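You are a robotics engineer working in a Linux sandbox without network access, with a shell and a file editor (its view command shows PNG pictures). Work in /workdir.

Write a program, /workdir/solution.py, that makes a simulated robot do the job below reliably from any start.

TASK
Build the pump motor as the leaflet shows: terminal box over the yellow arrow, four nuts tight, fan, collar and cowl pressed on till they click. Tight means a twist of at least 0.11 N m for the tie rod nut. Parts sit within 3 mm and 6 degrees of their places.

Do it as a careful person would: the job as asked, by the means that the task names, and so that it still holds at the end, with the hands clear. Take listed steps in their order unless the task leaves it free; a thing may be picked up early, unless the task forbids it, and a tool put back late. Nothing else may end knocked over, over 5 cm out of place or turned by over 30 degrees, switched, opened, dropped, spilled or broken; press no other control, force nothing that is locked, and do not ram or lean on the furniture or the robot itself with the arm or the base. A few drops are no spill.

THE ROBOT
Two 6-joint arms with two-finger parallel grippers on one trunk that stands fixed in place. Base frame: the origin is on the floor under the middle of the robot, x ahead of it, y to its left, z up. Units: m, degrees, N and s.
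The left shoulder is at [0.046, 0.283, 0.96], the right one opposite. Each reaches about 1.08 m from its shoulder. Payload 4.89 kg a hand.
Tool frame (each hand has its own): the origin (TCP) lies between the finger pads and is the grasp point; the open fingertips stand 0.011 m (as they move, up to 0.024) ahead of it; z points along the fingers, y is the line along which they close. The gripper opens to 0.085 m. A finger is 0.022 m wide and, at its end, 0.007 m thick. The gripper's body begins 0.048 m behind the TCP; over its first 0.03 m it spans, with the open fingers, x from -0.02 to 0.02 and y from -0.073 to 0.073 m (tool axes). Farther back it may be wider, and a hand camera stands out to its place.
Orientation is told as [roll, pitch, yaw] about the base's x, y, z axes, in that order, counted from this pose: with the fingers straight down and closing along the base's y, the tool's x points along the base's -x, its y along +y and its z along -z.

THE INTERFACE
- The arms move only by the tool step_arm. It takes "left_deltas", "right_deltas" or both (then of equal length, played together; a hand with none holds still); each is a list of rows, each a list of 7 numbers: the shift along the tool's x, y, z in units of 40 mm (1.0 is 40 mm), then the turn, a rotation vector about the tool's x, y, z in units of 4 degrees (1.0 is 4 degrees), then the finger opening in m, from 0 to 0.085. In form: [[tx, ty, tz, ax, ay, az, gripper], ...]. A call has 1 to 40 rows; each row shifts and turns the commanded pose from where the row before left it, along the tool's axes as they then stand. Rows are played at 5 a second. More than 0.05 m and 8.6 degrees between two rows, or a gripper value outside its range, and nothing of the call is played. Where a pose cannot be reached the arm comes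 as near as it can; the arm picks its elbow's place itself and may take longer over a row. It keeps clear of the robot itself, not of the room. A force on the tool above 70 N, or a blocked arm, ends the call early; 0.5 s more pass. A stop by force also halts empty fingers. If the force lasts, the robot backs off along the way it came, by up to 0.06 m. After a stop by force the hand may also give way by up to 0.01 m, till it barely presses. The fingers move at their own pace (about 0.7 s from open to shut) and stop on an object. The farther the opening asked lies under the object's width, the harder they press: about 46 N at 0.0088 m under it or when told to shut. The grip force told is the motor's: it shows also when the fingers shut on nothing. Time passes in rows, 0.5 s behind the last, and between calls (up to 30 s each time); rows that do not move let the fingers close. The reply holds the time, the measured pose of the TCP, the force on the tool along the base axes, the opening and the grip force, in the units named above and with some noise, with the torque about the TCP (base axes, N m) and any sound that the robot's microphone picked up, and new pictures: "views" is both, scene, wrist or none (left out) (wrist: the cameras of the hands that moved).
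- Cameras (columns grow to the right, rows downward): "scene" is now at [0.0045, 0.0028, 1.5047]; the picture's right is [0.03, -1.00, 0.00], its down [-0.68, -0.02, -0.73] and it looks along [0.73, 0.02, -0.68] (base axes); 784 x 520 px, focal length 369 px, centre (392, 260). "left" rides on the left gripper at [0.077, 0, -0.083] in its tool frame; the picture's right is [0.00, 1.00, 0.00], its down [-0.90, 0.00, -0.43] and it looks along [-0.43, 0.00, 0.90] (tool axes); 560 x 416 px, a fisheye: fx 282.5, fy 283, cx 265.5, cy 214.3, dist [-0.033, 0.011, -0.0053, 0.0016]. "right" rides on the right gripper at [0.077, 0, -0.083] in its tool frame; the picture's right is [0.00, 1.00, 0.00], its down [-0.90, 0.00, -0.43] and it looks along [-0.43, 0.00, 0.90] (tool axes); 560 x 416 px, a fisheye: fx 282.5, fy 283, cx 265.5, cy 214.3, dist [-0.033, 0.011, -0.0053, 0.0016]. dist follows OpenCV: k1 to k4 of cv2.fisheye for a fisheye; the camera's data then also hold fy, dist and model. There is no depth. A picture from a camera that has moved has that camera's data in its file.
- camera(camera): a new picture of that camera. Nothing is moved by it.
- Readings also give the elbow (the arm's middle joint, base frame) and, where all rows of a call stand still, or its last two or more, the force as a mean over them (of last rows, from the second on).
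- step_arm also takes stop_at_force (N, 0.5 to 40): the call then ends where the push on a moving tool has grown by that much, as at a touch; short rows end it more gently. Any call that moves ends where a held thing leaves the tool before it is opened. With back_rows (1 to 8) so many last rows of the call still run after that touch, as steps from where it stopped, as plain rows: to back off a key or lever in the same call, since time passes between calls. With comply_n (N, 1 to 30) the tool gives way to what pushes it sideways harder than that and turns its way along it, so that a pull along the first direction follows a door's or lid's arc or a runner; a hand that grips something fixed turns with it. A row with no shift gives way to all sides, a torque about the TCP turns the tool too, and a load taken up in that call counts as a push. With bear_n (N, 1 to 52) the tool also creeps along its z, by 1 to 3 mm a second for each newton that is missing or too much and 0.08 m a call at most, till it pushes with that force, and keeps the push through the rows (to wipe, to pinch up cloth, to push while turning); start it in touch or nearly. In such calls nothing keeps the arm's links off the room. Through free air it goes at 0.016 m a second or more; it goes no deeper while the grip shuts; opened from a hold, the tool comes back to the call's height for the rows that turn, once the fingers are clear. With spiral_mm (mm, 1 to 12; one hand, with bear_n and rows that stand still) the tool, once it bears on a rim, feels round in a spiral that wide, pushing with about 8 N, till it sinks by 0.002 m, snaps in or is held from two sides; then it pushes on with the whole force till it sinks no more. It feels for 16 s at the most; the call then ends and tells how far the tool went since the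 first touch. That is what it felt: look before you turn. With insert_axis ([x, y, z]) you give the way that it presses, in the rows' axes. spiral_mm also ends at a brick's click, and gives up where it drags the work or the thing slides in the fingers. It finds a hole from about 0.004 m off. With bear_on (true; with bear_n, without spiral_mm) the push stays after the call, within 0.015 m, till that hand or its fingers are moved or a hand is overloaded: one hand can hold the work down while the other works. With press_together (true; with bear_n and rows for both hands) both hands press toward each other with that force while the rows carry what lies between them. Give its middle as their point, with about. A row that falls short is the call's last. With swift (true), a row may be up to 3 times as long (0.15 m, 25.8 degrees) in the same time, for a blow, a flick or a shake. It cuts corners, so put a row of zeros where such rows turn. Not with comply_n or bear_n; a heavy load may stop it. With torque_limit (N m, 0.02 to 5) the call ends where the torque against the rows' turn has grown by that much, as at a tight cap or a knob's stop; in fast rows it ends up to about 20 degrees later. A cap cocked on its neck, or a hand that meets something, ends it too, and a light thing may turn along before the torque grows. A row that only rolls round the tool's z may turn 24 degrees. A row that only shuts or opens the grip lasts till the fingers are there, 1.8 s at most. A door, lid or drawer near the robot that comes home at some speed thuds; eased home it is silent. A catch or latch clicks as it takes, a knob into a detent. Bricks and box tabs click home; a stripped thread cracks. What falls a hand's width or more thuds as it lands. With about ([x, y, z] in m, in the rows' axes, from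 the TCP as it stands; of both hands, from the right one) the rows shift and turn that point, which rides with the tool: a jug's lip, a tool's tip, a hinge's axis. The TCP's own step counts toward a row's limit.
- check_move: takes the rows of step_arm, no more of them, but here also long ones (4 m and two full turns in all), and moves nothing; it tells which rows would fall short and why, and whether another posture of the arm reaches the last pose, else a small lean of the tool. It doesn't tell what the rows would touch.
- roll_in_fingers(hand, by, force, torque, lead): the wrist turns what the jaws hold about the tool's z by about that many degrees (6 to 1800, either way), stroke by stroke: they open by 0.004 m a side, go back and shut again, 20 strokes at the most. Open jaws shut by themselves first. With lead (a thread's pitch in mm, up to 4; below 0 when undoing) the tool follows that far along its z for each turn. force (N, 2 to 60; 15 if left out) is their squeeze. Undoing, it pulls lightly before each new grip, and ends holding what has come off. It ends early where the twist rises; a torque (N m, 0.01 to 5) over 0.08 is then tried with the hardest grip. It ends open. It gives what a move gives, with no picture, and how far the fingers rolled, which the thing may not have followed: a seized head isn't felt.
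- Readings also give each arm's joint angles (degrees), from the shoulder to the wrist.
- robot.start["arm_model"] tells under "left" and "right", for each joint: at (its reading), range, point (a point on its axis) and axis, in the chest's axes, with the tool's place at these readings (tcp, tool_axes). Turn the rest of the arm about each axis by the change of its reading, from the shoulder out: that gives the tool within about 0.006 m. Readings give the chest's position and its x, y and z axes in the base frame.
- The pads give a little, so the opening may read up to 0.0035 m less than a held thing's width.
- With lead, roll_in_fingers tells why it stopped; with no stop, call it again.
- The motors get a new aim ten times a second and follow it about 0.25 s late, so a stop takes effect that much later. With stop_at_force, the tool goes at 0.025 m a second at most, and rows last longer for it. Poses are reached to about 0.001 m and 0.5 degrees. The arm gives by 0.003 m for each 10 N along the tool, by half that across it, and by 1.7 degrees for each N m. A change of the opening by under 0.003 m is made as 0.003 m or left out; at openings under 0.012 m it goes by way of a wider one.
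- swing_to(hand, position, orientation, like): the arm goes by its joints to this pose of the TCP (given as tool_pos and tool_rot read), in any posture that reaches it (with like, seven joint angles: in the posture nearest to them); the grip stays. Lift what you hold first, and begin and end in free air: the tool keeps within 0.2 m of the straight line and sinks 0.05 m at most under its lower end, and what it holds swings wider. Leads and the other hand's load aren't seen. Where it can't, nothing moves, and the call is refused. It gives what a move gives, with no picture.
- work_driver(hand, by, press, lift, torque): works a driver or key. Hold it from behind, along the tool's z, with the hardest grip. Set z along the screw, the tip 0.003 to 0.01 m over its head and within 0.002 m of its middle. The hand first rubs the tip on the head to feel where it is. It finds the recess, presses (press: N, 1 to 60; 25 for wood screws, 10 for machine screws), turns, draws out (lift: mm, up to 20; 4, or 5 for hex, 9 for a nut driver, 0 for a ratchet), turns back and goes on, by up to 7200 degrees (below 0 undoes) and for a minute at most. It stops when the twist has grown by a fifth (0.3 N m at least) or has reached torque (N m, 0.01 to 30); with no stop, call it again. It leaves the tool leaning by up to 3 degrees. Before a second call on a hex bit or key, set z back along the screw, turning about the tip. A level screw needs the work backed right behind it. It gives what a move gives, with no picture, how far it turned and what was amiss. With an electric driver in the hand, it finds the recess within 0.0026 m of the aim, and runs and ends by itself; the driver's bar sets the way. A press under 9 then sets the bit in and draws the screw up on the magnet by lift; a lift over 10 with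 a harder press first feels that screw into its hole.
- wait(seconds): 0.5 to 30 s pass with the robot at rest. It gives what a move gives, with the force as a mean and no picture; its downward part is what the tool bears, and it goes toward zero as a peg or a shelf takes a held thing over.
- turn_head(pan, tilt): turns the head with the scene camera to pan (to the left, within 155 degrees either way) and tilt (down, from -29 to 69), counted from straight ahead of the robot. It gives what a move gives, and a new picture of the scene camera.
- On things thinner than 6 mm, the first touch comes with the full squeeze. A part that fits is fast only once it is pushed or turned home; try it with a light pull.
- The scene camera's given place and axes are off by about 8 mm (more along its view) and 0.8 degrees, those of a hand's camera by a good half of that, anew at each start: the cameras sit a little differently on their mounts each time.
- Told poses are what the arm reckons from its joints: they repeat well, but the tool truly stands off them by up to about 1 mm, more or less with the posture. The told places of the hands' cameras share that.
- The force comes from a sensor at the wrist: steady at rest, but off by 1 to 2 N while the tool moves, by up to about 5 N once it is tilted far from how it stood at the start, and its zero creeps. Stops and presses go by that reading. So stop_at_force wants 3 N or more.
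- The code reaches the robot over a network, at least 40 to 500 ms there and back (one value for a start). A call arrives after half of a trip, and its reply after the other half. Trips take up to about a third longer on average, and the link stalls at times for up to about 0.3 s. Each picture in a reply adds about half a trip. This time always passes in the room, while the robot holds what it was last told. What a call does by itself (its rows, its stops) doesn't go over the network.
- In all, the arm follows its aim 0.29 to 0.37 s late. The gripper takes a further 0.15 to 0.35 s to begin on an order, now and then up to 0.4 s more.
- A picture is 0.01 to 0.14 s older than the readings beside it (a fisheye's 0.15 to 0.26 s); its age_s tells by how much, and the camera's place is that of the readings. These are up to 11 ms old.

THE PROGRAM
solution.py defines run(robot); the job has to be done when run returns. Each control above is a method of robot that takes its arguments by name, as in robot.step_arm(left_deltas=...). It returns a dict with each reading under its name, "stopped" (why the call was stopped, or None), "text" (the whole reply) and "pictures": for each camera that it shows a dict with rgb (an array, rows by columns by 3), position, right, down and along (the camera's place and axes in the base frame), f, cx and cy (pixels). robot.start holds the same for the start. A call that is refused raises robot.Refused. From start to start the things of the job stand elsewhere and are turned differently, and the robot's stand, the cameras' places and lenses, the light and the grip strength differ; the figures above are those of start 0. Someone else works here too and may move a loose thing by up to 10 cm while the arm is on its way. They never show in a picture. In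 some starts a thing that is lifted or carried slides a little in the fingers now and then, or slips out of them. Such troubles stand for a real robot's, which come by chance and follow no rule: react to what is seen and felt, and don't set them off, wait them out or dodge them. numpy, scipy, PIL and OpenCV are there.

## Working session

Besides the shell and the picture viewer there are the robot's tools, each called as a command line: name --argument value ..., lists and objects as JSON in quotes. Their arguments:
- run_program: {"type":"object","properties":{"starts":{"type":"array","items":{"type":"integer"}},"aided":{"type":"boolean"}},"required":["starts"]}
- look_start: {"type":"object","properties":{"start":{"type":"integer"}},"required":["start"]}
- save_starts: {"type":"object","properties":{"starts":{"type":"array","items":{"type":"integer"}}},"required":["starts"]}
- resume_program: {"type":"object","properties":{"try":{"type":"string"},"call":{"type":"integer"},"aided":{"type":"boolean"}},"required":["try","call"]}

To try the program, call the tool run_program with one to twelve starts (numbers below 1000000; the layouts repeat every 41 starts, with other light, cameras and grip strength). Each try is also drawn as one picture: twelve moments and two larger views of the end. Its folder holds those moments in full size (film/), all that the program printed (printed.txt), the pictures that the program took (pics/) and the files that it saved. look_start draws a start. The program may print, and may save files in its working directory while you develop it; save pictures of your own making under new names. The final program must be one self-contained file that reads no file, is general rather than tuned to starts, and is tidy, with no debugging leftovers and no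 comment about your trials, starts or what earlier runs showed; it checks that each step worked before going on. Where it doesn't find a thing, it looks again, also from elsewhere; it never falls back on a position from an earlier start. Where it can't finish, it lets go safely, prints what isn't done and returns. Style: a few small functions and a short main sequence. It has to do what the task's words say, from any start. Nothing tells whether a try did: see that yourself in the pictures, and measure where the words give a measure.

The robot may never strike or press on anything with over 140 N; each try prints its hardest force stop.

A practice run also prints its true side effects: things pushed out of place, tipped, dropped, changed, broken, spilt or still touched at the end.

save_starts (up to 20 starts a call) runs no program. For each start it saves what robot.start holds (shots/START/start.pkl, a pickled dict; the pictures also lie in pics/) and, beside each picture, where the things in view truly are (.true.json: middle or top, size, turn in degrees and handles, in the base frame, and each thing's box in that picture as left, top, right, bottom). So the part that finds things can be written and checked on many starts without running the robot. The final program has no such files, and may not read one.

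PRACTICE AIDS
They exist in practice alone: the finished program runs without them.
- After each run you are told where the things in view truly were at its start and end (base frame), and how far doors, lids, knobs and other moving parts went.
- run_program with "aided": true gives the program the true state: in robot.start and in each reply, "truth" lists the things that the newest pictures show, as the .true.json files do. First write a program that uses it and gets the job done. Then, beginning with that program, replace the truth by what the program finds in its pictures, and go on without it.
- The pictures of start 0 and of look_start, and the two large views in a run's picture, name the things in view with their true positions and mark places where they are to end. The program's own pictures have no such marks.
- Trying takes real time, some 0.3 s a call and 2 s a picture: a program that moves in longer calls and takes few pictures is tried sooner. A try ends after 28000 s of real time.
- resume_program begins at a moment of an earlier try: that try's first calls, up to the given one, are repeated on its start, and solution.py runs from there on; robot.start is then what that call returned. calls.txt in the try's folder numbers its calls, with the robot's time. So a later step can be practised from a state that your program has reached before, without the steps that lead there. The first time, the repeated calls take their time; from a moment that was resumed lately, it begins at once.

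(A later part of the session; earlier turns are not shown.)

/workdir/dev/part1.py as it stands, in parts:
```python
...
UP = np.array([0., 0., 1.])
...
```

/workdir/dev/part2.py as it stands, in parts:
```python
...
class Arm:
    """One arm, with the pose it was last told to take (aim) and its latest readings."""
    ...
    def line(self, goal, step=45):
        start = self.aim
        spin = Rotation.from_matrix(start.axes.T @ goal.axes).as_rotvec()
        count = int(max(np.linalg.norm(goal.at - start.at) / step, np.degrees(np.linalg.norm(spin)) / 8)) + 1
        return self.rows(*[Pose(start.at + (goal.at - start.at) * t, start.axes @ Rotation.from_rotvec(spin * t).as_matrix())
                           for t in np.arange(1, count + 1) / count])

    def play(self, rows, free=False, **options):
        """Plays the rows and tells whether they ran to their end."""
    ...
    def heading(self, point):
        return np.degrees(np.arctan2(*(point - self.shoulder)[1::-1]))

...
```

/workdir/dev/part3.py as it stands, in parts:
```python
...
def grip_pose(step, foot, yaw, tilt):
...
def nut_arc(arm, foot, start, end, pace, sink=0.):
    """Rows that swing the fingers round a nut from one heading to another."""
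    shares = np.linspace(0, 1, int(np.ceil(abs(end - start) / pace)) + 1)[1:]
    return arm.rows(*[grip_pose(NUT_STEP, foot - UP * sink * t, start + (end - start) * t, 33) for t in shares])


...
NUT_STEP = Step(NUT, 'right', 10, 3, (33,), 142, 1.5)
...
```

```bash
cd /workdir; cat dev/part2.py
```

```text
# ---------------------------------------------------------------- moving

@dataclass
class Pose:
    """Place and axes of a hand's grasp point."""
    at: np.ndarray
    axes: np.ndarray

    def __add__(self, shift):
        return Pose(self.at + shift, self.axes)

    def back(self, distance):
        return self + -distance * self.axes[:, 2]

    def at_least(self, height):
        return self + UP * max(0, height - self.at[2])


def pointing(yaw, tilt, spin=0):
    """Tool axes with the fingers leaning forward by tilt, toward the heading yaw."""
    return Rotation.from_euler('zyz', [spin, -tilt, yaw], degrees=True).as_matrix() @ np.diag([-1., 1., -1.])


def finger_reach(opening):
    """How far the fingertips stand ahead of the grasp point."""
    return np.sqrt(57 ** 2 - (opening / 2 - 6) ** 2) - 33


class Arm:
    """One arm, with the pose it was last told to take (aim) and its latest readings."""

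    def __init__(self, robot, side):
        self.robot, self.side = robot, side
        self.sign = 1 if side == 'left' else -1
        self.shoulder = 1000 * np.add(robot.start['chest position'], robot.start['arm_model'][side]['point'][0])
        self.mount, self.opening = np.zeros(6), 85
        self.jig, self.parts, self.hold = None, [], None
        self.read(robot.start)
        self.aim = self.pose

    def read(self, reply):
        readings = {key[len(self.side) + 1:]: value for key, value in reply.items() if key.startswith(self.side)}
        axes = Rotation.from_euler('xyz', readings['tool_rot'], degrees=True).as_matrix() @ pointing(0, 0)
        self.pose = Pose(1000 * np.array(readings['tool_pos']), axes)
        self.width = 1000 * readings['gripper_width']
        self.force = np.array(readings.get('mean force', readings['ft_force']))
        self.twist = readings['torque'][2]
        self.clicked = 'snap' in str(reply.get('heard'))

    def row(self, start, end):
        shift = start.axes.T @ (end.at - start.at) / 40
        spin = Rotation.from_matrix(start.axes.T @ end.axes).as_rotvec(degrees=True) / 4
        return [*map(float, shift), *map(float, spin), self.opening / 1000]

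    def rows(self, *poses):
        """Rows that carry the aim through these poses."""
        starts, self.aim = (self.aim, *poses), poses[-1]
        return [self.row(start, end) for start, end in zip(starts, poses)]

    def line(self, goal, step=45):
        start = self.aim
        spin = Rotation.from_matrix(start.axes.T @ goal.axes).as_rotvec()
        count = int(max(np.linalg.norm(goal.at - start.at) / step, np.degrees(np.linalg.norm(spin)) / 8)) + 1
        return self.rows(*[Pose(start.at + (goal.at - start.at) * t, start.axes @ Rotation.from_rotvec(spin * t).as_matrix())
                           for t in np.arange(1, count + 1) / count])

    def play(self, rows, free=False, **options):
        """Plays the rows and tells whether they ran to their end."""
        for first in range(0, len(rows), 40):
            reply = self.robot.step_arm(**{self.side + '_deltas': rows[first:first + 40]}, **options)
            self.read(reply)
            if reply['stopped']:
                self.aim = self.pose
                return False
        if free:  # in free air, the readings keep the aim from drifting
            miss = self.pose.at - self.aim.at
            share = 1 if np.linalg.norm(miss) > 2 else 0.4
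            spin = Rotation.from_matrix(self.aim.axes.T @ self.pose.axes).as_rotvec()
            self.aim = Pose(self.aim.at + share * miss, self.aim.axes @ Rotation.from_rotvec(share * spin).as_matrix())
        return True

    def move(self, goal, step=45):
        return self.play(self.line(goal, step) + self.rows(goal), free=True)

    def feel(self, goal, force=6, step=5):
        """Moves slowly, and tells whether the way was free."""
        return self.play(self.line(goal, step), free=True, stop_at_force=force)

    def jaws(self, opening):
        self.opening = min(opening, 85)
        self.play(self.rows(self.aim))

    def look(self):
        self.play(self.rows(self.aim))
        return View(self.robot.camera(camera=self.side)['pictures'][self.side], self.mount, self.width)

    def heading(self, point):
        return np.degrees(np.arctan2(*(point - self.shoulder)[1::-1]))

    def reaches(self, pose):
        """Whether the arm gets there with a little to spare."""
        rows = [self.row(self.aim, pose + turn(self.heading(pose.at))[:, 0] * 6)]
        return not any('fall short' in key for key in self.robot.check_move(**{self.side + '_deltas': rows}))

    def cruise_height(self):
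        """Height of the grasp point at which the hand and its load clear everything."""
        return BENCH + 192 + max(28, self.hold.hang if self.hold else 0)

    def rise(self):
        if self.aim.at[2] < self.cruise_height() - 1:
            self.move(self.aim.at_least(self.cruise_height()), 25)

    def cruise(self, pose):
        """Goes up, and across to above the pose."""
        self.rise()
        self.move(pose.at_least(self.cruise_height()))

    def park(self):
        self.cruise(Pose(np.array([520, 330 * self.sign, BENCH + 300.]), pointing(0, 0)))


# ---------------------------------------------------------------- finding

def room(points, parts):
    """The least distance from these points to the parts, below zero inside one."""
    least = np.inf
    for part in parts:
        local = (points - part.foot) @ turn(part.yaw)
        for x, y, length, width, rounding, height in part.kind.solids:
            out = np.abs(local[:, :2] - (x, y)) - (length, width)
            aside = np.linalg.norm(np.maximum(out, 0), axis=1) + np.minimum(out.max(1), 0) - rounding
            least = min(least, np.maximum(aside, local[:, 2] - height).min())
    return least


def tour(arm, round_number):
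    """Pictures of this arm's half of the bench, from other places in each round."""
    shift = turn(100 * round_number)[:, 0] * 50 * min(round_number, 1)
    axes = pointing(20 * (round_number % 2) * -arm.sign, 12)
    arm.rise()
    arm.jaws(85)
    views = []
    for x, y in ((690, 330), (880, 330), (880, 120), (690, 120)):
        arm.cruise(Pose(np.array([x, y * arm.sign, BENCH + 250]) + shift, axes))
        views.append(arm.look())
    return views


def sight_jig(view, foot, reach):
    """Where one picture puts the jig, and how like the jig it looks there."""
    ray = foot + JIG.top - view.eye
    ray /= np.linalg.norm(ray)
    hits = [scan([view], JIG, foot + depth * ray, reach, 1)[0] for depth in (-8, 0, 8)]
    foot, _ = max(hits, key=lambda hit: hit[1])
    ways = np.array([*view.axes.T[:2], 4 * ray])
    foot = foot + climb(lambda x: sharpness([view], placed(JIG.circles, foot + x @ ways, 0)), np.zeros(3), 0.5) @ ways
    return foot, likeness(view, Part(JIG, foot))


def solve_mount(views, mount, foot):
    """The camera's mount and the jig's place on which all these pictures agree."""
    sights = [(view, *sight_jig(view.set_mount(mount), foot, 25)) for view in views]
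    sights = [(view, (at + JIG.top - view.eye) @ view.axes) for view, at, like in sights if like > 0.55]
    if len(sights) < 5:
        raise Failure('the jig is not seen well enough')

    def misses(x):
        errors = [x[:3] / 5, x[3:6] / 0.35]
        for view, seen in sights:
            view.set_mount(x[:6])
            miss, ray = (x[6:] + JIG.top - view.eye) @ view.axes - seen, seen / np.linalg.norm(seen)
            errors.append((miss - 0.8 * ray * (miss @ ray)) / 0.3)
        return np.concatenate(errors)

    x = optimize.least_squares(misses, np.r_[mount, foot], loss='soft_l1').x
    return x[:6], x[6:]


def find_jig(arm):
    """Finds the jig, and sets the hand's camera true by seeing it from many sides."""
    for round_number in range(3):
        views = tour(arm, round_number)
        foot, like = max((sight_jig(view, np.array([830, 0, BENCH]), 180) for view in views[2:]), key=lambda hit: hit[1])
        if like > 0.65:
            break
    else:
        raise Failure('the jig was not found')
    close = []
    for yaw, tilt, ahead, aside in ((-55, 20, 0, 0), (-20, 25, 90, 50), (-20, 35, 0, 0), (0, 15, 20, -70),
                                    (30, 30, 100, 0), (55, 20, 0, 40)):
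        axes = pointing(arm.heading(foot) + yaw * arm.sign, tilt)
        height = arm.cruise_height() - foot[2] - JIG.top[2] + ahead * axes[2, 0]
        arm.cruise(Pose(foot + JIG.top - axes @ (ahead, aside, height / -axes[2, 2]), axes))
        close.append(arm.look())
    for _ in range(2):
        arm.mount, foot = solve_mount(views[2:] + close, arm.mount, foot)
    arm.jig = Part(JIG, foot, fit([view.set_mount(arm.mount) for view in close], JIG, foot).yaw)
    return [view.set_mount(arm.mount) for view in views]


def survey(arm, views, kinds, fixed):
    """Notes the loose parts of these kinds that the pictures show."""
    arm.parts = []
    for kind in kinds:
        middle = np.array([830, 220 * arm.sign, arm.jig.foot[2] + kind.stand])
        for foot, _ in scan(views, kind, middle, 300, 2 * kind.count + 3):
            if room(np.array([foot + UP * 9]), fixed + arm.parts) > 0:
                part = fit(views, kind, foot)
                if abs(part.foot[2] - foot[2]) < 10 and any(recognised(view, part) for view in views):
                    arm.parts.append(part)
```

```bash
cd /workdir; cat dev/part3.py; cat dev/wrap.py
```

```text
# ---------------------------------------------------------------- gripping

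@dataclass
class Step:
    """How a part is gripped and where it goes."""
    kind: Kind
    side: str
    width: float  # between the pads
    tips: float  # height of the pads' lowest corner above the part's foot
    tilts: tuple  # leans of the fingers, the best first
    seat: float  # height of its foot above the bench when it is home
    slack: float  # how far above that it may catch and still be on its way in
    squeeze: float = 0  # opening asked for while it is held


@dataclass
class Hold:
    """A part in the fingers: as it stood, and the pose in which it was gripped there."""
    step: Step
    part: Part
    pose: Pose
    yaw: float

    @property
    def hang(self):
        return self.pose.at[2] - self.part.foot[2]

    def pose_at(self, foot, yaw):
        """The pose, with the hand at this heading, that puts the part's foot there."""
        turned = turn(yaw - self.yaw)
        return Pose(foot + turned @ (self.pose.at - self.part.foot), turned @ self.pose.axes)


def grip_pose(step, foot, yaw, tilt):
    if step.kind is STATOR:  # hooked by its rim, one finger inside and one on the terminal box
        axes = pointing(yaw, tilt, 90)
        tips = foot + turn(yaw) @ (-36.1, 0, step.tips) - turn(yaw) @ pointing(0, tilt)[:, 0] * -21.3
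        return Pose(tips, axes).back(finger_reach(42.5))
    axes = pointing(yaw, tilt)
    behind = np.interp(tilt, (0, 10, 25, 33), (11, 5, 3, 1.5))
    return Pose(foot + turn(yaw) @ (-behind, 0, step.tips) - 11 * axes[:, 0], axes).back(finger_reach(step.width))


def hand_points(pose, opening):
    """Points all over the hand: fingers, linkage, body and camera."""
    half, tip = opening / 2, finger_reach(opening)
    boxes = [(-11, 11, half, half + 7, tip - 12, tip), (-11, 11, half, half + 14, -15, tip - 12),
             (-15, 15, half, half + 28, -45, -15), (-19, 19, 0, max(62, half + 28), -95, -45),
             (-38, 38, 0, 38, -200, -95), (38, 98, 0, 22, -115, -83)]
    points = np.vstack([np.mgrid[x0:x1:6j, y0:y1:6j, z0:z1:6j].reshape(3, -1).T for x0, x1, y0, y1, z0, z1 in boxes])
    return np.vstack([points, points * (1, -1, 1)]) @ pose.axes.T + pose.at


def grip_choices(arm, step, part):
    """Headings of the hand from which the part can be gripped."""
    heading = arm.heading(part.foot)
    if step.kind in (STATOR, WASHER, NUT):
        return [yaw for yaw in part.yaw + step.kind.period * np.arange(-3, 4) if abs(yaw - heading) < 100]
    return heading + np.arange(-90, 91, 15)


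def plan_grip(arm, step, fixed, tried):
    """The part of this kind and the grip on it that leave the hand the most room."""
    plans = []
    for part in (part for part in arm.parts if part.kind is step.kind):
        others = fixed + [other for other in arm.parts if other is not part]
        for rank, tilt in enumerate(step.tilts):
            for yaw in grip_choices(arm, step, part):
                pose = grip_pose(step, part.foot, yaw, tilt)
                clear = min(room(hand_points(pose.back(back), step.width + 12), others) for back in (0, NEAR))
                misses = sum(np.linalg.norm(part.foot - foot) < 10 and abs(yaw - old) < 25 for foot, old in tried)
                merit = min(clear, 15) - abs(yaw - arm.heading(part.foot)) / 20 - 5 * rank - 8 * misses
                if clear > -2:
                    plans.append((merit, Hold(step, part, pose, yaw), tilt))
    for _, hold, tilt in sorted(plans, key=lambda plan: -plan[0]):
        if arm.reaches(hold.pose) and arm.reaches(hold.pose + UP * (arm.cruise_height() - hold.pose.at[2])):
            return hold, tilt
    return None, None


NEAR = 45  # how far short of a grip the hand stops for its last look


def inspect(arm, part, pose):
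    """Looks at a part from above and again close up. None where it is not there."""
    views = []
    arm.cruise(pose)
    for goal in (None, pose):
        if goal and not arm.feel(goal):
            return None
        views.append(arm.look())
        part = replace(part, foot=scan(views[-1:], part.kind, part.foot, 8, 1)[0][0])
        if likeness(views[-1], part) < 0.45:
            return None
    seen = fit(views, part.kind, part.foot)
    return seen if all(likeness(view, seen) > 0.55 for view in views) else None


def holding(arm, step):
    return abs(arm.width - step.width) < 2.5


def take(arm, plan, tilt):
    """Measures the planned part close up, grips it and lifts it."""
    step = plan.step
    arm.rise()
    arm.jaws(step.width + 12)
    part = inspect(arm, plan.part, plan.pose.back(NEAR))
    if part is None:
        return False
    yaw = min(grip_choices(arm, step, part), key=lambda yaw: abs(yaw - plan.yaw))
    pose = grip_pose(step, part.foot, yaw, tilt)
    arm.move(pose.back(NEAR - 10))
    if not arm.feel(pose):
        return False
    arm.jaws(step.squeeze)
    if holding(arm, step):
        arm.hold = Hold(step, part, arm.pose, yaw)
        arm.parts.remove(plan.part)
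        note('gripped', arm)
        arm.move(arm.aim + UP * 20, 10)
    if not holding(arm, step):
        release(arm, step)
    return arm.hold is not None


def release(arm, step, gap=10):
    arm.hold = None
    arm.jaws(step.width + gap)
    arm.move(arm.aim.back(12), 6)


class Job:
    """The two arms, the steps still to do and what stands fixed on the bench."""

    def __init__(self, robot):
        self.arms = {side: Arm(robot, side) for side in ('left', 'right')}
        self.todo = list(STEPS)
        self.fixed = []

    def kinds(self, arm):
        """The kinds that this arm has still to fetch, the large ones first."""
        kinds = {step.kind for step in self.todo if step.side == arm.side}
        return sorted(kinds, key=lambda kind: -kind.solids[0][4] - kind.count % 2 * 0.1)


def fetch(job, arm, step):
    tried = []
    for attempt in range(1, 7):
        plan, tilt = plan_grip(arm, step, job.fixed, tried)
        if plan:
            if take(arm, plan, tilt):
                return
            tried.append((plan.part.foot, plan.yaw))
        survey(arm, tour(arm, attempt - 1), job.kinds(arm), job.fixed)
    raise Failure(f'no {step.kind.name} could be picked up')


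# ---------------------------------------------------------------- fitting

SEARCH = [np.zeros(3)] + [turn(60 * k + 30 * ring) @ (1.2 * ring, 0, 0) for ring in (1, 2) for k in range(6)]


def insert(arm, goal, slack):
    """Lowers the held part to the goal, feeling round for the way in where it catches."""
    for offset in SEARCH:
        arm.move(Pose(goal.at + offset, goal.axes).at_least(arm.aim.at[2]))
        if arm.aim.at[2] > goal.at[2] + 14:
            arm.feel(goal + offset + UP * 10, 8, 4)
        arm.feel(goal + offset, 8, 2)
        note('lowered', arm, goal)
        if arm.pose.at[2] < goal.at[2] + slack:
            return True
        arm.move(arm.pose + UP * 4)
    return False


def push(arm, force, till_click=False):
    """Presses straight down with up to this force, eases off, and tells whether it clicked."""
    start, rest, clicked = arm.aim, arm.force[2], False
    while arm.force[2] - rest < force and arm.aim.at[2] > start.at[2] - 45 and not (clicked and till_click):
        if not arm.play(arm.line(arm.aim + UP * -3) + arm.rows(arm.aim)):
            break
        clicked |= arm.clicked
    note('pushed', arm, start)
    arm.play(arm.line(Pose(np.r_[start.at[:2], arm.pose.at[2] + 0.5], start.axes), 8) + arm.rows(arm.aim), free=True)
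    return clicked


def press_home(arm, step, foot, opening):
    """Presses on the part's top with the fingertips, and tells whether it went home."""
    goal = Pose(foot + step.kind.top, pointing(arm.jig.yaw, 0)).back(finger_reach(opening))
    arm.move(arm.aim.at_least(goal.at[2] + 18))
    arm.jaws(opening)
    arm.move(goal + UP * 18)
    arm.feel(goal + UP * -2, 4, 2)
    push(arm, 42)
    note('pressed', arm, goal)
    return arm.pose.at[2] < goal.at[2] + 1.8


def seated(arm, kind, foot):
    """Whether the hand's camera sees the part in its place."""
    arm.move(arm.aim.back(25), 15)
    views = [arm.look()]
    arm.rise()
    views.append(arm.look())
    part = fit(views, kind, scan(views, kind, foot, 3, 1)[0][0])
    note('seated %s %s %s' % ((part.foot - foot).round(1), [round(likeness(v, part), 2) for v in views], part.yaw), arm)
    return True


def placing_yaw(arm, hold, foot):
    kind = hold.step.kind
    if kind in (STATOR, SHIELD):
        heading = arm.heading(foot)
        return heading + wrap(hold.yaw - hold.part.yaw + arm.jig.yaw - heading, kind.period)
    return arm.jig.yaw if arm.side == 'left' else arm.heading(foot)


def carry_rotor(arm, goal):
    """The rotor is too long to lift over the tie rods, so it goes in between two of them."""
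    height = arm.hold.pose.at[2] + 62
    sides = [arm.jig.foot + turn(arm.jig.yaw + angle)[:, 0] * 125 for angle in (0, 90, 180, 270)]
    gate = min(sides, key=lambda side: np.linalg.norm(side - arm.hold.part.foot))
    arm.move(arm.aim.at_least(height), 15)
    arm.move(Pose(np.r_[gate[:2], height], goal.axes), 20)
    arm.feel(goal.at_least(height), 8)


def fit_part(job, arm, step, foot):
    yaw = placing_yaw(arm, arm.hold, foot)
    goal = arm.hold.pose_at(foot, yaw)
    if step.kind is ROTOR:
        carry_rotor(arm, goal)
    else:
        arm.rise()
        note('lifted', arm, look=True)
        arm.cruise(goal)
    note('above', arm, goal, look=True)
    if not holding(arm, step):
        raise Failure('lost')
    if step.kind is WASHER:
        goal = goal + UP * 10.5
    if not insert(arm, goal, step.slack):
        raise Failure('does not go in')
    if step.kind is NUT:
        run_down(arm, foot, yaw)
    elif step.kind in (FAN, COLLAR, COWL):
        note('click %s' % push(arm, 46, True), arm)
    elif step.kind is not WASHER:
        push(arm, 14)
    release(arm, step, 7)
    if step.kind is SHIELD or step is STEPS[1]:
        press_home(arm, step, foot, 24 if step.kind is SHIELD else 13)
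    seated(arm, step.kind, foot)


# ---------------------------------------------------------------- nuts

STROKE = 120


def nut_arc(arm, foot, start, end, pace, sink=0.):
    """Rows that swing the fingers round a nut from one heading to another."""
    shares = np.linspace(0, 1, int(np.ceil(abs(end - start) / pace)) + 1)[1:]
    return arm.rows(*[grip_pose(NUT_STEP, foot - UP * sink * t, start + (end - start) * t, 33) for t in shares])


def run_down(arm, foot, yaw):
    """Spins the held nut down its thread, to just short of the shield."""
    first, last = arm.heading(foot) + STROKE / 2, arm.heading(foot) - STROKE / 2
    foot = foot - UP * 0.5
    for stroke in range(17):
        arm.opening = 16
        rows = arm.rows(arm.aim) + nut_arc(arm, foot, yaw, first, 24) + arm.rows(arm.aim)
        arm.opening = 0
        rows += arm.rows(arm.aim) + nut_arc(arm, foot, first, last, 20, STROKE / 360) + arm.rows(arm.aim)
        arm.play(rows, swift=True)
        foot, yaw = foot - UP * STROKE / 360, last
        if stroke % 4 == 0:
            note('stroke', arm)


def steady_twist(arm):
    readings = []
    for _ in range(4):
        arm.read(arm.robot.wait(seconds=0.5))
        readings.append(arm.twist)
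    return np.mean(readings)


def tighten(arm, foot, yaw):
    """Turns a nut till it bears well over the twist asked. Gives the heading of its flats."""
    heading = arm.heading(foot)
    yaw = heading + 30 + wrap(yaw - heading - 30, 60)
    arm.jaws(18)
    pose = grip_pose(NUT_STEP, foot, yaw, 33)
    arm.cruise(pose.back(25))
    arm.move(pose.back(25))
    arm.feel(pose)
    for _ in range(12):
        if yaw < heading - 50:
            arm.play(nut_arc(arm, foot, yaw, yaw + 60, 8))
            yaw += 60
        idle = steady_twist(arm)
        arm.jaws(0)
        log = [arm.width]
        while yaw > heading - 60 and arm.twist - idle < 0.25 and arm.width < 10.7:
            arm.play(nut_arc(arm, foot, yaw, yaw - 6, 6))
            yaw -= 6
            log.append('%.2f/%.1f' % (arm.twist - idle, arm.width))
        loaded = steady_twist(arm)
        arm.jaws(18)
        twist = loaded - steady_twist(arm)
        note('twist %.2f %s' % (twist, ' '.join(map(str, log))), arm)
        if twist > 0.17:
            arm.move(arm.aim.back(20))
            return yaw
    raise Failure('a nut does not get tight')


NUT_STEP = Step(NUT, 'right', 10, 3, (33,), 142, 1.5)
STEPS = [Step(WASHER, 'left', 34, -1, (0,), 42, 2.5, 32),
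         Step(BEARING, 'left', 35, 5, (0,), 44, 5),
         Step(ROTOR, 'left', 12, 132, (0,), 18, 3),
         Step(STATOR, 'right', 40.3, 69.5, (18,), 52, 3.5, 20),
         Step(BEARING, 'left', 35, 3, (0, 15), 126, 3),
         Step(SHIELD, 'left', 45.5, 13.5, (10, 20), 124, 7.5),
         *[NUT_STEP] * 4,
         Step(FAN, 'right', 24, 13.5, (25,), 146, 4),
         Step(COLLAR, 'right', 22, 1.5, (25,), 168.5, 3.5),
         Step(COWL, 'right', 52, 38, (30, 38), 133, 5)]
STAND = Kind('stand', [(25, 50)], [], [(0, 0, 0, 0, 25, 55), (0, 0, 32, 32, 0, 0)])


def rod_place(arm, number, height):
    return arm.jig.foot + turn(arm.jig.yaw) @ RODS[number] + UP * height


def build(job):
    for arm in job.arms['right'], job.arms['left']:
        views = find_jig(arm)
        job.fixed = [arm.jig]
        survey(arm, views, job.kinds(arm), job.fixed)
        note('jig %s %.1f %s' % (arm.jig.foot.round(1), arm.jig.yaw, [(p.kind.name, p.foot.round().tolist(), round(p.yaw)) for p in arm.parts]), arm)
        if arm.side == 'right':
            arm.park()
    while job.todo:
        step = job.todo[0]
        if arm.side != step.side:
            arm.park()
            arm = job.arms[step.side]
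        nuts_left = job.todo.count(NUT_STEP)
        foot = rod_place(arm, 4 - nuts_left, step.seat) if step is NUT_STEP else arm.jig.foot + UP * step.seat
        fetch(job, arm, step)
        if step.kind is ROTOR:
            job.fixed.append(Part(STAND, arm.hold.part.foot))
        fit_part(job, arm, step, foot)
        job.fixed.append(Part(step.kind, foot, arm.jig.yaw))
        job.todo.pop(0)
        if step is NUT_STEP and nuts_left == 1:
            flats = [arm.heading(rod_place(arm, k, 0)) for k in range(4)]
            for k in [0, 1, 2, 3] * 2:
                flats[k] = tighten(arm, rod_place(arm, k, 136), flats[k]) + 4
    arm.park()


def run(robot):
    job = Job(robot)
    try:
        build(job)
    except Failure as failure:
        print('Not done:', failure)


# ======== development wrapper
import pickle as _pickle, traceback as _tb
_NAMES = {WASHER:'wave washer',BEARING:'orange-sealed bearing',ROTOR:'motor rotor',SHIELD:'rear end shield',STATOR:'upright stator housing',NUT:'tie rod nut',FAN:'cooling fan',COLLAR:'fan collar',COWL:'fan cowl'}
class _Spy:
    def __init__(s, robot): s.r, s.start, s.n, s.log, s.truth, s.t, s.out = robot, robot.start, 0, [], [], 0, open('notes.txt', 'w'); s.Refused = robot.Refused
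    def __getattr__(s, name):
        f = getattr(s.r, name)
        def call(**kw):
            r = f(**kw); s.n += 1; s.t = r.get('time_s', s.t); s.truth = r.get('truth', s.truth)
            if r.get('stopped') and 'as was asked' not in r['stopped']: s.say('  STOP', r['stopped'][:150])
            if r.get('heard') and r['heard'] != 'snap': s.say('  HEARD', r['heard'])
            if name != 'check_move' and any('out of reach' in k for k in r): s.say('  SHORT')
            if name == 'camera': s.log.append(dict(n=s.n, side=kw['camera'], pic=r['pictures'][kw['camera']], truth=r.get('truth'), where=[f.name for f in _tb.extract_stack()[-6:-1]], state=_state(kw['camera'])))
            return r
        return call
    def say(s, *a): print(s.n, int(s.t), *a, file=s.out, flush=True)
_arms = {}
def _state(side):
    a = _arms.get(side)
    if a is None: return None
    h = a.hold
    return dict(at=a.pose.at, axes=a.pose.axes, w=a.width, mount=a.mount, jig=a.jig and (a.jig.foot, a.jig.yaw), hold=h and (h.step.kind.name, h.part.foot, h.part.yaw, h.pose.at, h.pose.axes))
_init = Arm.__init__
def _arm_init(self, robot, side): _init(self, robot, side); _arms[side] = self
Arm.__init__ = _arm_init
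def note(tag, arm, goal=None, look=False):
    if look: arm.look()
    s = arm.robot; t = ''
    if arm.hold:
        h = arm.hold; foot = arm.pose.at + arm.pose.axes @ h.pose.axes.T @ (h.part.foot - h.pose.at); k = h.step.kind
        c = [o for o in s.truth or [] if o['name'] == _NAMES[k]]
        t = k.name[:7] + ' foot %s' % foot.round(1).tolist()
        if c:
            o = min(c, key=lambda o: np.linalg.norm(np.array(o['centre']) * 1000 - foot)); f = np.r_[np.array(o['centre'][:2]), o['foot_top_z'][0]] * 1000
            if k is STATOR: f = f + turn(o['yaw'] + 90)[:, 0] * 11.5
            t += ' true %s d %s yaw %s tilt %s' % (f.round(1).tolist(), (f - foot).round(1).tolist(), o['yaw'], o['tilt'])
    s.say(tag, t, ('togo %s' % (arm.pose.at - goal.at).round(1).tolist()) if goal else '', 'w %.1f F %s' % (arm.width, arm.force.round(1).tolist()))
_run = run
def run(robot):
    spy = _Spy(robot)
    try: _run(spy)
    except Exception: spy.say(_tb.format_exc()); raise
    finally: _pickle.dump(spy.log, open('log.pkl', 'wb'))
```

```bash
cd /workdir; ls runs | tail -20; cat runs/030_start4/notes.txt | cut -c1-260
```

```text
025_start0
026_start0
027_start0
028_start0
029_start0
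029_start1
029_start12
029_start16
029_start2
029_start20
029_start25
029_start3
029_start31
029_start37
029_start4
029_start8
030_start1
030_start2
030_start3
030_start4
31 40 jig [850.2  39.3 741. ] -0.1 [('stator housing', [996.0, -140.0, 739.0], -25), ('cowl', [1006.0, -336.0, 737.0], 0), ('fan', [859.0, -359.0, 741.0], 0), ('collar', [782.0, -314.0, 741.0], 0), ('nut', [785.0, -80.0, 740.0], 8), ('nut', [815.0, -269.0, 740
63 91 jig [849.5  39.1 739.6] -0.0 [('rear end shield', [953.0, 350.0, 740.0], 38), ('rotor', [869.0, 239.0, 743.0], 0), ('bearing', [773.0, 198.0, 739.0], 0), ('bearing', [706.0, 280.0, 739.0], 0), ('wave washer', [729.0, 369.0, 753.0], 0)]   w 85.3 F [1.8, -
75 120 gripped wave wa foot [729.3, 369.2, 753.6] true [730.0, 369.0, 754.0] d [0.7, -0.2, 0.4] yaw -90.0 tilt 0  w 34.0 F [0.6, 0.9, 0.5]
79 125 lifted wave wa foot [728.9, 369.3, 938.0] true [730.0, 369.0, 938.0] d [1.1, -0.3, 0.0] yaw -90.0 tilt 0  w 34.0 F [0.3, 0.2, -0.1]
82 130 above wave wa foot [849.9, 39.1, 938.2] true [850.0, 39.0, 939.0] d [0.1, -0.1, 0.8] yaw -90.0 tilt 0 togo [0.4, -0.0, 156.6] w 34.0 F [0.2, 0.0, 0.3]
85 142 lowered wave wa foot [849.8, 38.7, 792.6] true [850.0, 38.0, 793.0] d [0.2, -0.7, 0.4] yaw -91.0 tilt 0 togo [0.3, -0.3, 0.5] w 34.0 F [0.2, 0.1, 2.3]
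93 151 seated [-0.3 -0.2  1.1] [np.float64(0.91), np.float64(0.91)] 15.167032884085842   w 41.3 F [0.6, 0.4, 0.5]
105 171 gripped bearing foot [772.7, 198.0, 740.2] true [773.0, 198.0, 740.0] d [0.3, 0.0, -0.2] yaw -105.0 tilt 0  w 34.8 F [1.3, 0.6, 1.8]
109 177 lifted bearing foot [772.5, 197.9, 932.1] true [773.0, 198.0, 932.0] d [0.5, 0.1, -0.1] yaw -105.0 tilt 0  w 34.8 F [1.2, 0.8, 0.7]
112 180 above bearing foot [850.0, 39.3, 932.5] true [851.0, 39.0, 932.0] d [1.0, -0.3, -0.5] yaw -88.0 tilt 0 togo [0.6, 0.1, 148.9] w 34.8 F [0.0, 0.2, -0.2]
115 192 lowered bearing foot [850.1, 39.7, 789.9] true [851.0, 40.0, 788.0] d [0.9, 0.3, -1.9] yaw -87.0 tilt 7 togo [0.4, 0.5, 6.3] w 34.8 F [0.1, 0.2, -0.3]
118 196 lowered bearing foot [850.5, 39.6, 789.4] true [851.0, 40.0, 787.0] d [0.5, 0.4, -2.4] yaw -88.0 tilt 7 togo [1.1, 0.7, 5.8] w 34.8 F [0.4, 0.2, 1.0]
121 201 lowered bearing foot [849.0, 39.6, 786.9] true [850.0, 40.0, 784.0] d [1.0, 0.4, -2.9] yaw -88.0 tilt 8 togo [-0.5, 0.5, 3.3] w 34.8 F [0.0, -0.1, 0.9]
124 205 pushed bearing foot [849.0, 39.6, 786.7] true [850.0, 40.0, 784.0] d [1.0, 0.4, -2.7] yaw -88.0 tilt 8 togo [0.0, 0.1, -0.2] w 34.8 F [-7.1, 1.1, 16.0]
141 230 pushed  togo [0.9, -0.8, -3.2] w 13.2 F [-6.1, 1.5, 47.6]
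142 232 pressed  togo [0.2, -0.2, 0.1] w 12.8 F [0.3, 0.1, 1.6]
148 238 seated [-3.3  0.9 -0. ] [np.float64(0.75), np.float64(0.83)] 0.0   w 12.8 F [0.7, -0.5, 0.8]
160 253 gripped rotor foot [868.7, 239.0, 744.5] true [870.0, 239.0, 745.0] d [1.3, 0.0, 0.5] yaw -90.0 tilt 1  w 11.6 F [0.7, -0.4, 0.9]
166 266 above rotor foot [848.9, 38.3, 805.9] true [850.0, 39.0, 806.0] d [1.1, 0.7, 0.1] yaw -78.0 tilt 0 togo [-0.3, -0.5, 48.3] w 11.6 F [0.5, 1.0, -6.5]
169 272 lowered rotor foot [849.0, 38.9, 758.2] true [850.0, 39.0, 759.0] d [1.0, 0.1, 0.8] yaw -78.0 tilt 0 togo [-0.2, 0.1, 0.6] w 11.6 F [0.5, 0.7, -6.1]
172 276 pushed rotor foot [849.9, 38.9, 757.7] true [851.0, 39.0, 758.0] d [1.1, 0.1, 0.3] yaw -78.0 tilt 0 togo [0.3, 0.3, -0.1] w 11.6 F [-1.1, 1.5, 10.4]
181 287 seated [-0.7 -0.5  0. ] [np.float64(0.83), np.float64(0.85)] 0.0   w 19.2 F [1.0, 0.1, 0.1]
194 310 gripped stator  foot [995.9, -139.1, 739.1] true [995.4, -138.9, 740.0] d [-0.5, 0.2, 0.9] yaw -115.0 tilt 0  w 40.8 F [-0.6, 1.5, 2.2]
198 316 lifted stator  foot [994.9, -140.1, 931.8] true [994.5, -139.7, 932.0] d [-0.4, 0.5, 0.2] yaw -114.0 tilt 0  w 40.8 F [0.3, 0.8, -11.5]
201 320 above stator  foot [851.4, 39.3, 932.5] true [850.5, 39.0, 933.0] d [-0.9, -0.3, 0.5] yaw -90.0 tilt 0 togo [1.2, 0.5, 139.5] w 40.8 F [0.3, 0.9, -11.5]
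204 332 lowered stator  foot [851.4, 39.5, 794.2] true [850.5, 40.0, 795.0] d [-0.9, 0.5, 0.8] yaw -90.0 tilt 0 togo [1.0, 0.3, 1.1] w 40.8 F [-0.1, 0.7, -10.8]
207 336 pushed stator  foot [850.5, 39.5, 791.6] true [849.5, 40.0, 792.0] d [-1.0, 0.5, 0.4] yaw -90.0 tilt 1 togo [-0.6, 0.3, -2.2] w 40.8 F [-3.1, 0.6, 3.4]
216 347 seated [ 0.4  0.  -1.2] [np.float64(0.78), np.float64(0.74)] -0.3501223906457369   w 47.2 F [0.3, 1.0, 1.1]
229 372 gripped bearing foot [706.5, 280.2, 739.9] true [707.0, 280.0, 740.0] d [0.5, -0.2, 0.1] yaw -126.0 tilt 0  w 34.8 F [0.2, -0.4, 1.2]
233 377 lifted bearing foot [705.8, 280.0, 933.9] true [707.0, 280.0, 934.0] d [1.2, 0.0, 0.1] yaw -126.0 tilt 0  w 34.8 F [1.0, 0.2, 0.3]
236 383 above bearing foot [849.6, 39.2, 932.1] true [850.0, 39.0, 932.0] d [0.4, -0.2, -0.1] yaw -114.0 tilt 1 togo [0.1, 0.1, 66.5] w 34.8 F [0.2, 0.5, -0.1]
239 390 lowered bearing foot [849.9, 39.1, 865.9] true [850.0, 39.0, 866.0] d [0.1, -0.1, 0.1] yaw -114.0 tilt 0 togo [0.4, -0.0, 0.3] w 34.8 F [-0.6, 1.0, 0.7]
242 394 pushed bearing foot [850.3, 39.0, 865.7] true [851.0, 39.0, 866.0] d [0.7, -0.0, 0.3] yaw -114.0 tilt 0 togo [0.6, -0.1, -0.0] w 34.8 F [-1.7, 1.1, 16.1]
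251 405 seated [ 0.4 -1.1  0.3] [np.float64(0.55), np.float64(0.58)] 0.0   w 42.3 F [1.1, -0.1, 1.0]
263 426 gripped rear en foot [953.7, 349.7, 739.4] true [954.0, 349.0, 740.0] d [0.3, -0.7, 0.6] yaw -52.0 tilt 0  w 46.0 F [0.5, 0.4, 0.6]
267 431 lifted rear en foot [953.8, 349.5, 931.3] true [954.0, 349.0, 932.0] d [0.2, -0.5, 0.7] yaw -52.0 tilt 1  w 46.0 F [0.3, -0.5, -1.1]
270 435 above rear en foot [850.5, 39.0, 930.9] true [850.0, 38.0, 931.0] d [-0.5, -1.0, 0.1] yaw -90.0 tilt 0 togo [1.0, -0.1, 67.3] w 46.0 F [0.5, -0.5, -0.9]
273 443 lowered rear en foot [850.1, 39.9, 868.4] true [850.0, 39.0, 869.0] d [-0.1, -0.9, 0.6] yaw -90.0 tilt 0 togo [0.5, 0.7, 4.8] w 46.0 F [-0.5, 2.3, 0.5]
277 448 pushed rear en foot [850.2, 39.8, 866.5] true [850.0, 39.0, 866.0] d [-0.2, -0.8, -0.5] yaw -90.0 tilt 1 togo [-0.2, -0.2, -1.9] w 46.0 F [-2.6, 4.0, 16.2]
294 474 pushed  togo [0.3, 0.8, -3.4] w 22.8 F [-2.5, 2.9, 47.0]
295 477 pressed  togo [-0.5, -0.5, 0.4] w 24.4 F [0.6, 0.3, 0.9]
301 483 seated [ 0.1 -1.2 -0.1] [np.float64(0.53), np.float64(0.63)] 0.23941949941471563   w 24.4 F [0.8, 0.0, -0.1]
314 507 gripped nut foot [815.6, -268.6, 740.3] true [816.0, -268.0, 740.0] d [0.4, 0.6, -0.3] yaw -76.0 tilt 1  w 10.0 F [-0.2, 1.7, 2.7]
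318 512 lifted nut foot [815.8, -268.7, 932.8] true [816.0, -268.0, 933.0] d [0.2, 0.7, 0.2] yaw -76.0 tilt 1  w 10.0 F [0.1, 1.4, 2.2]
321 518 above nut foot [889.5, 77.7, 933.5] true [889.0, 78.0, 933.0] d [-0.5, 0.3, -0.5] yaw -29.0 tilt 1 togo [0.4, -0.6, 50.4] w 10.0 F [-0.1, 0.8, 2.1]
324 525 lowered nut foot [889.0, 78.2, 885.0] true [888.0, 79.0, 885.0] d [-1.0, 0.8, 0.0] yaw -29.0 tilt 0 togo [-0.2, 0.1, 1.9] w 10.0 F [1.3, 0.6, 5.1]
327 529 lowered nut foot [889.8, 78.4, 883.2] true [889.0, 79.0, 883.0] d [-0.8, 0.6, -0.2] yaw -28.0 tilt 0 togo [0.6, 0.3, 0.1] w 10.0 F [0.0, 0.0, 2.1]
328 533 stroke nut foot [888.1, 78.1, 882.6] true [889.0, 79.0, 882.0] d [0.9, 0.9, -0.6] yaw -148.0 tilt 0  w 10.0 F [1.4, 4.8, 5.2]
332 555 stroke nut foot [887.2, 78.6, 879.1] true [889.0, 79.0, 880.0] d [1.8, 0.4, 0.9] yaw 92.0 tilt 0  w 10.0 F [-5.0, 6.2, 2.9]
336 577 stroke nut foot [886.5, 78.9, 877.6] true [889.0, 79.0, 879.0] d [2.5, 0.1, 1.4] yaw -28.0 tilt 0  w 10.0 F [-5.5, 10.1, 2.9]
340 599 stroke nut foot [885.9, 79.5, 875.1] true [889.0, 79.0, 878.0] d [3.1, -0.5, 2.9] yaw -148.0 tilt 0  w 10.0 F [-7.3, 12.7, 2.3]
344 621 stroke nut foot [885.8, 79.4, 873.4] true [889.0, 79.0, 876.0] d [3.2, -0.4, 2.6] yaw 152.0 tilt 0  w 10.0 F [-5.2, 16.4, 2.2]
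352 631 seated [-1.1 -0.6 -0.7] [np.float64(0.33), np.float64(0.01)] -8.910627138376057   w 17.2 F [0.5, 1.5, 1.8]
364 652 gripped nut foot [741.9, -108.7, 740.6] true [742.0, -108.0, 740.0] d [0.1, 0.7, -0.6] yaw -64.0 tilt 1  w 10.0 F [0.1, 1.4, 2.4]
368 657 lifted nut foot [741.2, -109.3, 931.8] true [742.0, -108.0, 931.0] d [0.8, 1.3, -0.8] yaw -64.0 tilt 1  w 10.0 F [0.2, 1.2, 2.0]
371 660 above nut foot [811.0, 0.8, 932.4] true [811.0, 2.0, 932.0] d [0.0, 1.2, -0.4] yaw -32.0 tilt 1 togo [-0.2, 0.2, 49.3] w 10.0 F [0.2, 0.6, 2.2]
374 667 lowered nut foot [811.2, 0.1, 883.3] true [811.0, 1.0, 883.0] d [-0.2, 0.9, -0.3] yaw -32.0 tilt 0 togo [-0.2, -0.2, 0.2] w 10.0 F [-0.3, -0.1, 2.5]
375 672 stroke nut foot [811.1, -0.4, 881.9] true [811.0, 1.0, 882.0] d [-0.1, 1.4, 0.1] yaw -151.0 tilt 0  w 10.0 F [-0.2, 5.7, 2.3]
379 694 stroke nut foot [810.3, 0.3, 881.0] true [811.0, 1.0, 880.0] d [0.7, 0.7, -1.0] yaw 90.0 tilt 0  w 10.0 F [-4.8, 6.9, 3.6]
383 715 stroke nut foot [808.7, 1.2, 878.0] true [811.0, 1.0, 879.0] d [2.3, -0.2, 1.0] yaw -30.0 tilt 0  w 10.0 F [-6.4, 10.7, 2.2]
387 737 stroke nut foot [808.4, 1.3, 876.5] true [811.0, 1.0, 878.0] d [2.6, -0.3, 1.5] yaw -150.0 tilt 0  w 10.0 F [-7.2, 13.7, 3.5]
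391 757 stroke nut foot [808.2, 1.6, 873.9] true [811.0, 1.0, 877.0] d [2.8, -0.6, 3.1] yaw -149.0 tilt 0  w 10.0 F [-9.8, 15.1, 2.1]
399 767 seated [ 0.6  4.1 -1.6] [np.float64(0.06), np.float64(0.04)] -7.333614517849952   w 17.2 F [0.6, 2.0, 1.6]
411 789 gripped nut foot [784.8, -79.5, 740.4] true [785.0, -79.0, 740.0] d [0.2, 0.5, -0.4] yaw -53.0 tilt 0  w 10.0 F [0.0, -0.0, 1.3]
415 794 lifted nut foot [785.1, -79.9, 932.7] true [785.0, -79.0, 932.0] d [-0.1, 0.9, -0.7] yaw -53.0 tilt 0  w 10.0 F [0.2, -0.2, 0.9]
418 798 above nut foot [889.7, 0.5, 932.1] true [890.0, 1.0, 932.0] d [0.3, 0.5, -0.1] yaw -93.0 tilt 0 togo [0.5, -0.1, 49.1] w 10.0 F [0.1, 0.6, 1.7]
421 805 lowered nut foot [889.4, 0.6, 885.4] true [890.0, 1.0, 885.0] d [0.6, 0.4, -0.4] yaw -93.0 tilt 0 togo [0.2, 0.3, 2.4] w 10.0 F [-0.6, 0.3, 5.3]
424 809 lowered nut foot [889.7, 0.9, 885.4] true [890.0, 1.0, 885.0] d [0.3, 0.1, -0.4] yaw -93.0 tilt 0 togo [0.7, 0.4, 2.4] w 10.0 F [-0.7, -0.3, 6.7]
427 813 lowered nut foot [889.2, 1.1, 885.3] true [889.0, 2.0, 885.0] d [-0.2, 0.9, -0.3] yaw -93.0 tilt 0 togo [0.1, 0.7, 2.3] w 10.0 F [-0.6, -1.9, 5.3]
430 817 lowered nut foot [888.8, 0.1, 882.3] true [889.0, 1.0, 882.0] d [0.2, 0.9, -0.3] yaw -93.0 tilt 0 togo [-0.3, -0.3, -0.7] w 10.0 F [0.8, -1.4, 3.2]
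431 821 stroke nut foot [889.1, 0.0, 881.5] true [889.0, 1.0, 882.0] d [-0.1, 1.0, 0.5] yaw 147.0 tilt 0  w 10.0 F [0.1, 3.6, 1.8]
435 841 stroke nut foot [887.6, 1.3, 880.4] true [889.0, 1.0, 880.0] d [1.4, -0.3, -0.4] yaw 27.0 tilt 0  w 10.0 F [-3.9, 5.7, 1.8]
439 862 stroke nut foot [887.1, 1.5, 877.8] true [889.0, 1.0, 879.0] d [1.9, -0.5, 1.2] yaw -92.0 tilt 0  w 10.0 F [-6.9, 8.1, 1.8]
443 882 stroke nut foot [886.6, 1.5, 876.5] true [889.0, 1.0, 878.0] d [2.4, -0.5, 1.5] yaw 148.0 tilt 0  w 10.0 F [-3.3, 12.1, 1.8]
447 904 stroke nut foot [884.9, 2.8, 874.2] true [889.0, 1.0, 877.0] d [4.1, -1.8, 2.8] yaw -152.0 tilt 0  w 10.0 F [-10.7, 15.6, 1.8]
455 913 seated [ 7.7 -0.5 -4.3] [np.float64(0.37), np.float64(0.11)] -16.723134198686495   w 16.8 F [0.5, 1.5, 1.9]
467 936 gripped nut foot [770.2, -47.3, 740.4] true [770.0, -46.0, 740.0] d [-0.2, 1.3, -0.4] yaw -49.0 tilt 0  w 10.0 F [0.0, -0.7, 1.1]
471 941 lifted nut foot [769.9, -47.2, 931.5] true [770.0, -46.0, 931.0] d [0.1, 1.2, -0.5] yaw -49.0 tilt 0  w 10.0 F [0.4, -0.5, 0.3]
474 947 above nut foot [811.1, 78.1, 931.8] true [812.0, 79.0, 931.0] d [0.9, 0.9, -0.8] yaw -86.0 tilt 0 togo [-0.4, -0.1, 48.7] w 10.0 F [0.4, 0.4, 1.7]
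477 954 lowered nut foot [810.6, 77.8, 882.3] true [811.0, 79.0, 882.0] d [0.4, 1.2, -0.3] yaw -86.0 tilt 0 togo [-0.7, -0.5, -0.7] w 10.0 F [0.2, 0.3, 1.7]
478 958 stroke nut foot [811.3, 78.0, 883.2] true [811.0, 79.0, 882.0] d [-0.3, 1.0, -1.2] yaw 154.0 tilt 0  w 10.0 F [-0.2, 0.1, 2.5]
482 977 stroke nut foot [810.7, 78.3, 881.1] true [811.0, 79.0, 880.0] d [0.3, 0.7, -1.1] yaw 34.0 tilt 0  w 10.0 F [-2.6, 2.8, 2.2]
486 997 stroke nut foot [809.0, 79.0, 879.0] true [811.0, 79.0, 879.0] d [2.0, 0.0, -0.0] yaw -86.0 tilt 0  w 10.0 F [-6.8, 5.5, 2.6]
490 1018 stroke nut foot [808.8, 79.2, 877.4] true [811.0, 79.0, 878.0] d [2.2, -0.2, 0.6] yaw 155.0 tilt 0  w 10.0 F [-8.8, 9.6, 4.1]
494 1039 stroke nut foot [807.1, 80.1, 874.5] true [811.0, 79.0, 877.0] d [3.9, -1.1, 2.5] yaw -85.0 tilt 0  w 10.0 F [-14.2, 11.0, 2.8]
502 1048 seated [ 2.3 -0.5 -2.1] [np.float64(0.3), np.float64(0.09)] -23.626898344374695   w 17.2 F [0.4, 1.6, 1.9]
530 1086 twist -0.01 10.0 0.02/10.0 -0.01/10.0 -0.01/10.0 -0.04/10.0 -0.09/10.0 -0.15/10.0 -0.12/10.0 -0.14/10.0 -0.12/10.0 -0.15/10.0   w 18.0 F [0.3, 1.4, 2.1]
555 1118 twist -0.01 10.0 -0.05/10.0 -0.02/10.0 -0.03/10.0 -0.07/10.0 -0.04/10.0 -0.08/10.0 -0.10/10.0 -0.10/10.0 -0.10/10.0 -0.14/10.0   w 18.0 F [0.3, 1.2, 1.8]
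580 1151 twist -0.01 10.0 0.01/10.0 -0.03/10.0 -0.06/10.0 -0.05/10.0 -0.11/10.0 -0.10/10.0 -0.12/10.0 -0.10/10.0 -0.09/10.0 -0.17/10.0   w 18.0 F [0.5, 1.5, 2.0]
605 1183 twist -0.01 10.0 -0.02/10.0 -0.01/10.0 -0.04/10.0 0.03/10.0 -0.05/10.0 0.00/10.0 0.02/10.4 0.01/10.4 -0.17/0.0 -0.19/0.0   w 18.0 F [0.3, 1.6, 2.2]
620 1205 twist 0.05 11.6   w 18.0 F [0.0, 0.7, 1.7]
634 1223 twist 0.09 11.2   w 18.0 F [0.1, 0.7, 1.9]
648 1243 twist 0.04 11.2   w 18.0 F [0.4, 0.5, 2.0]
654 1251   STOP stopped in row 1 (right hand): the held thing left the tool; the commanded pose is now the measured one
672 1274 twist -0.02 0.0 -0.00/0.0 -0.07/0.0 -0.05/0.0 -0.06/0.0 -0.08/0.0 -0.11/0.0 -0.12/0.0 -0.13/0.0 -0.15/0.0 -0.14/0.0   w 18.0 F [-0.2, 1.0, 2.2]
687 1295 twist 0.02 11.6   w 18.0 F [0.3, 0.7, 2.0]
701 1313 twist 0.02 11.6   w 18.0 F [0.4, 0.8, 2.1]
715 1332 twist 0.01 11.6   w 18.0 F [0.4, 0.8, 2.2]
729 1351 twist 0.03 11.6   w 18.0 F [0.6, 0.7, 1.9]
```

View /workdir/start0/pics/000_scene.png

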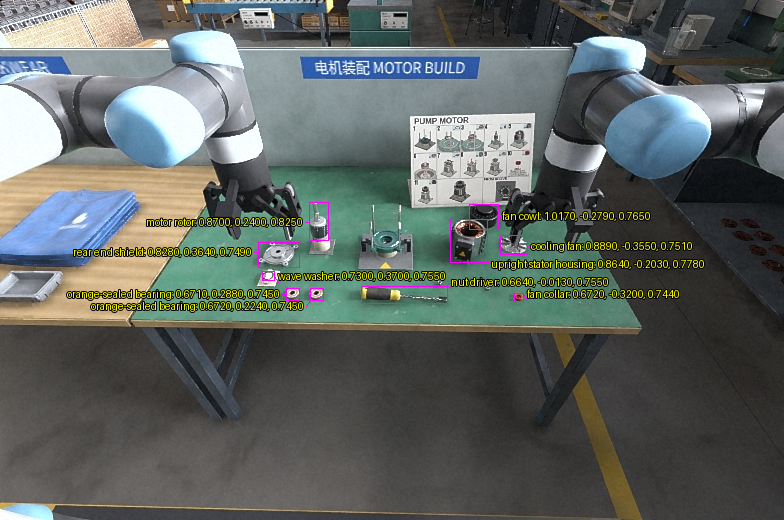

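```bash
cd /workdir; sed -n '327,330p' runs/030_start4/calls.txt | cut -c1-900; ls runs/030_start4; cat > dev/exp_drift.py <<'EOF'

def run(robot):
    arm = Arm(robot, 'right')
    foot = np.array([820., -200, 950])
    h = arm.heading(foot)
    def show(tag, ref):
        e = Rotation.from_matrix(ref.axes.T @ arm.pose.axes).as_rotvec(degrees=True)
        print(tag, (arm.pose.at - ref.at).round(2).tolist(), e.round(2).tolist())
    home = grip_pose(NUT_STEP, foot, h, 33)
    arm.play(arm.line(home) + arm.rows(home)); show('start', home)
    # tiny rows
    for size in (0.1, 0.15, 0.27):
        p = arm.aim
        arm.play(arm.rows(*[p + np.array([size * k, 0, 0]) for k in range(1, 40)]) + arm.rows(arm.aim)); show('tiny %s' % size, arm.aim)
        arm.play(arm.line(home) + arm.rows(home)); show('back', home)
    for mode, pace in (('swift', 24), ('plain', 8)):
        for k in range(6):
            rows = nut_arc(arm, foot, h, h + 60, pace) + arm.rows(arm.aim) + nut_arc(arm, foot, h + 60, h - 60, pace * 5 / 6 if mode == 'swift' else pace) + arm.rows(arm.aim) + nut_arc(arm, foot, h - 60, h, pace)
            rows += arm.rows(arm.aim)
            arm.play(rows, **({'swift': True} if mode == 'swift' else {})); show(mode, home)
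    for k in range(6):
        rows = nut_arc(arm, foot, h, h + 60, 8) + arm.rows(arm.aim)
        arm.play(rows); show('half+', arm.aim)
        rows = nut_arc(arm, foot, h + 60, h, 8) + arm.rows(arm.aim)
        arm.play(rows); show('half-', arm.aim)
    for k in range(8):
        arm.play(arm.rows(arm.aim)); show('still', arm.aim)
    for k in range(6):
        arm.play(arm.line(arm.aim + UP * -6, 2) + arm.rows(arm.aim)); show('down', arm.aim)
    for k in range(6):
        arm.play(arm.line(arm.aim + UP * -6, 2), stop_at_force=8); show('feel', arm.aim)
    for k in range(3):
        arm.play(arm.line(arm.aim + UP * 6, 6) + arm.rows(arm.aim)); show('up', arm.aim)
        arm.play(arm.line(arm.aim + UP * -6, 2), stop_at_force=8); show('feel', arm.aim)
EOF
cat dev/part1.py dev/part2.py dev/part3.py dev/exp_drift.py > solution.py
```

```text
327 529.4 s step_arm
328 533.7 s step_arm
329 539.1 s step_arm
330 544.0 s step_arm
calls.txt
film
film.png
log.pkl
notes.txt
pics
printed.txt
solution.py
```

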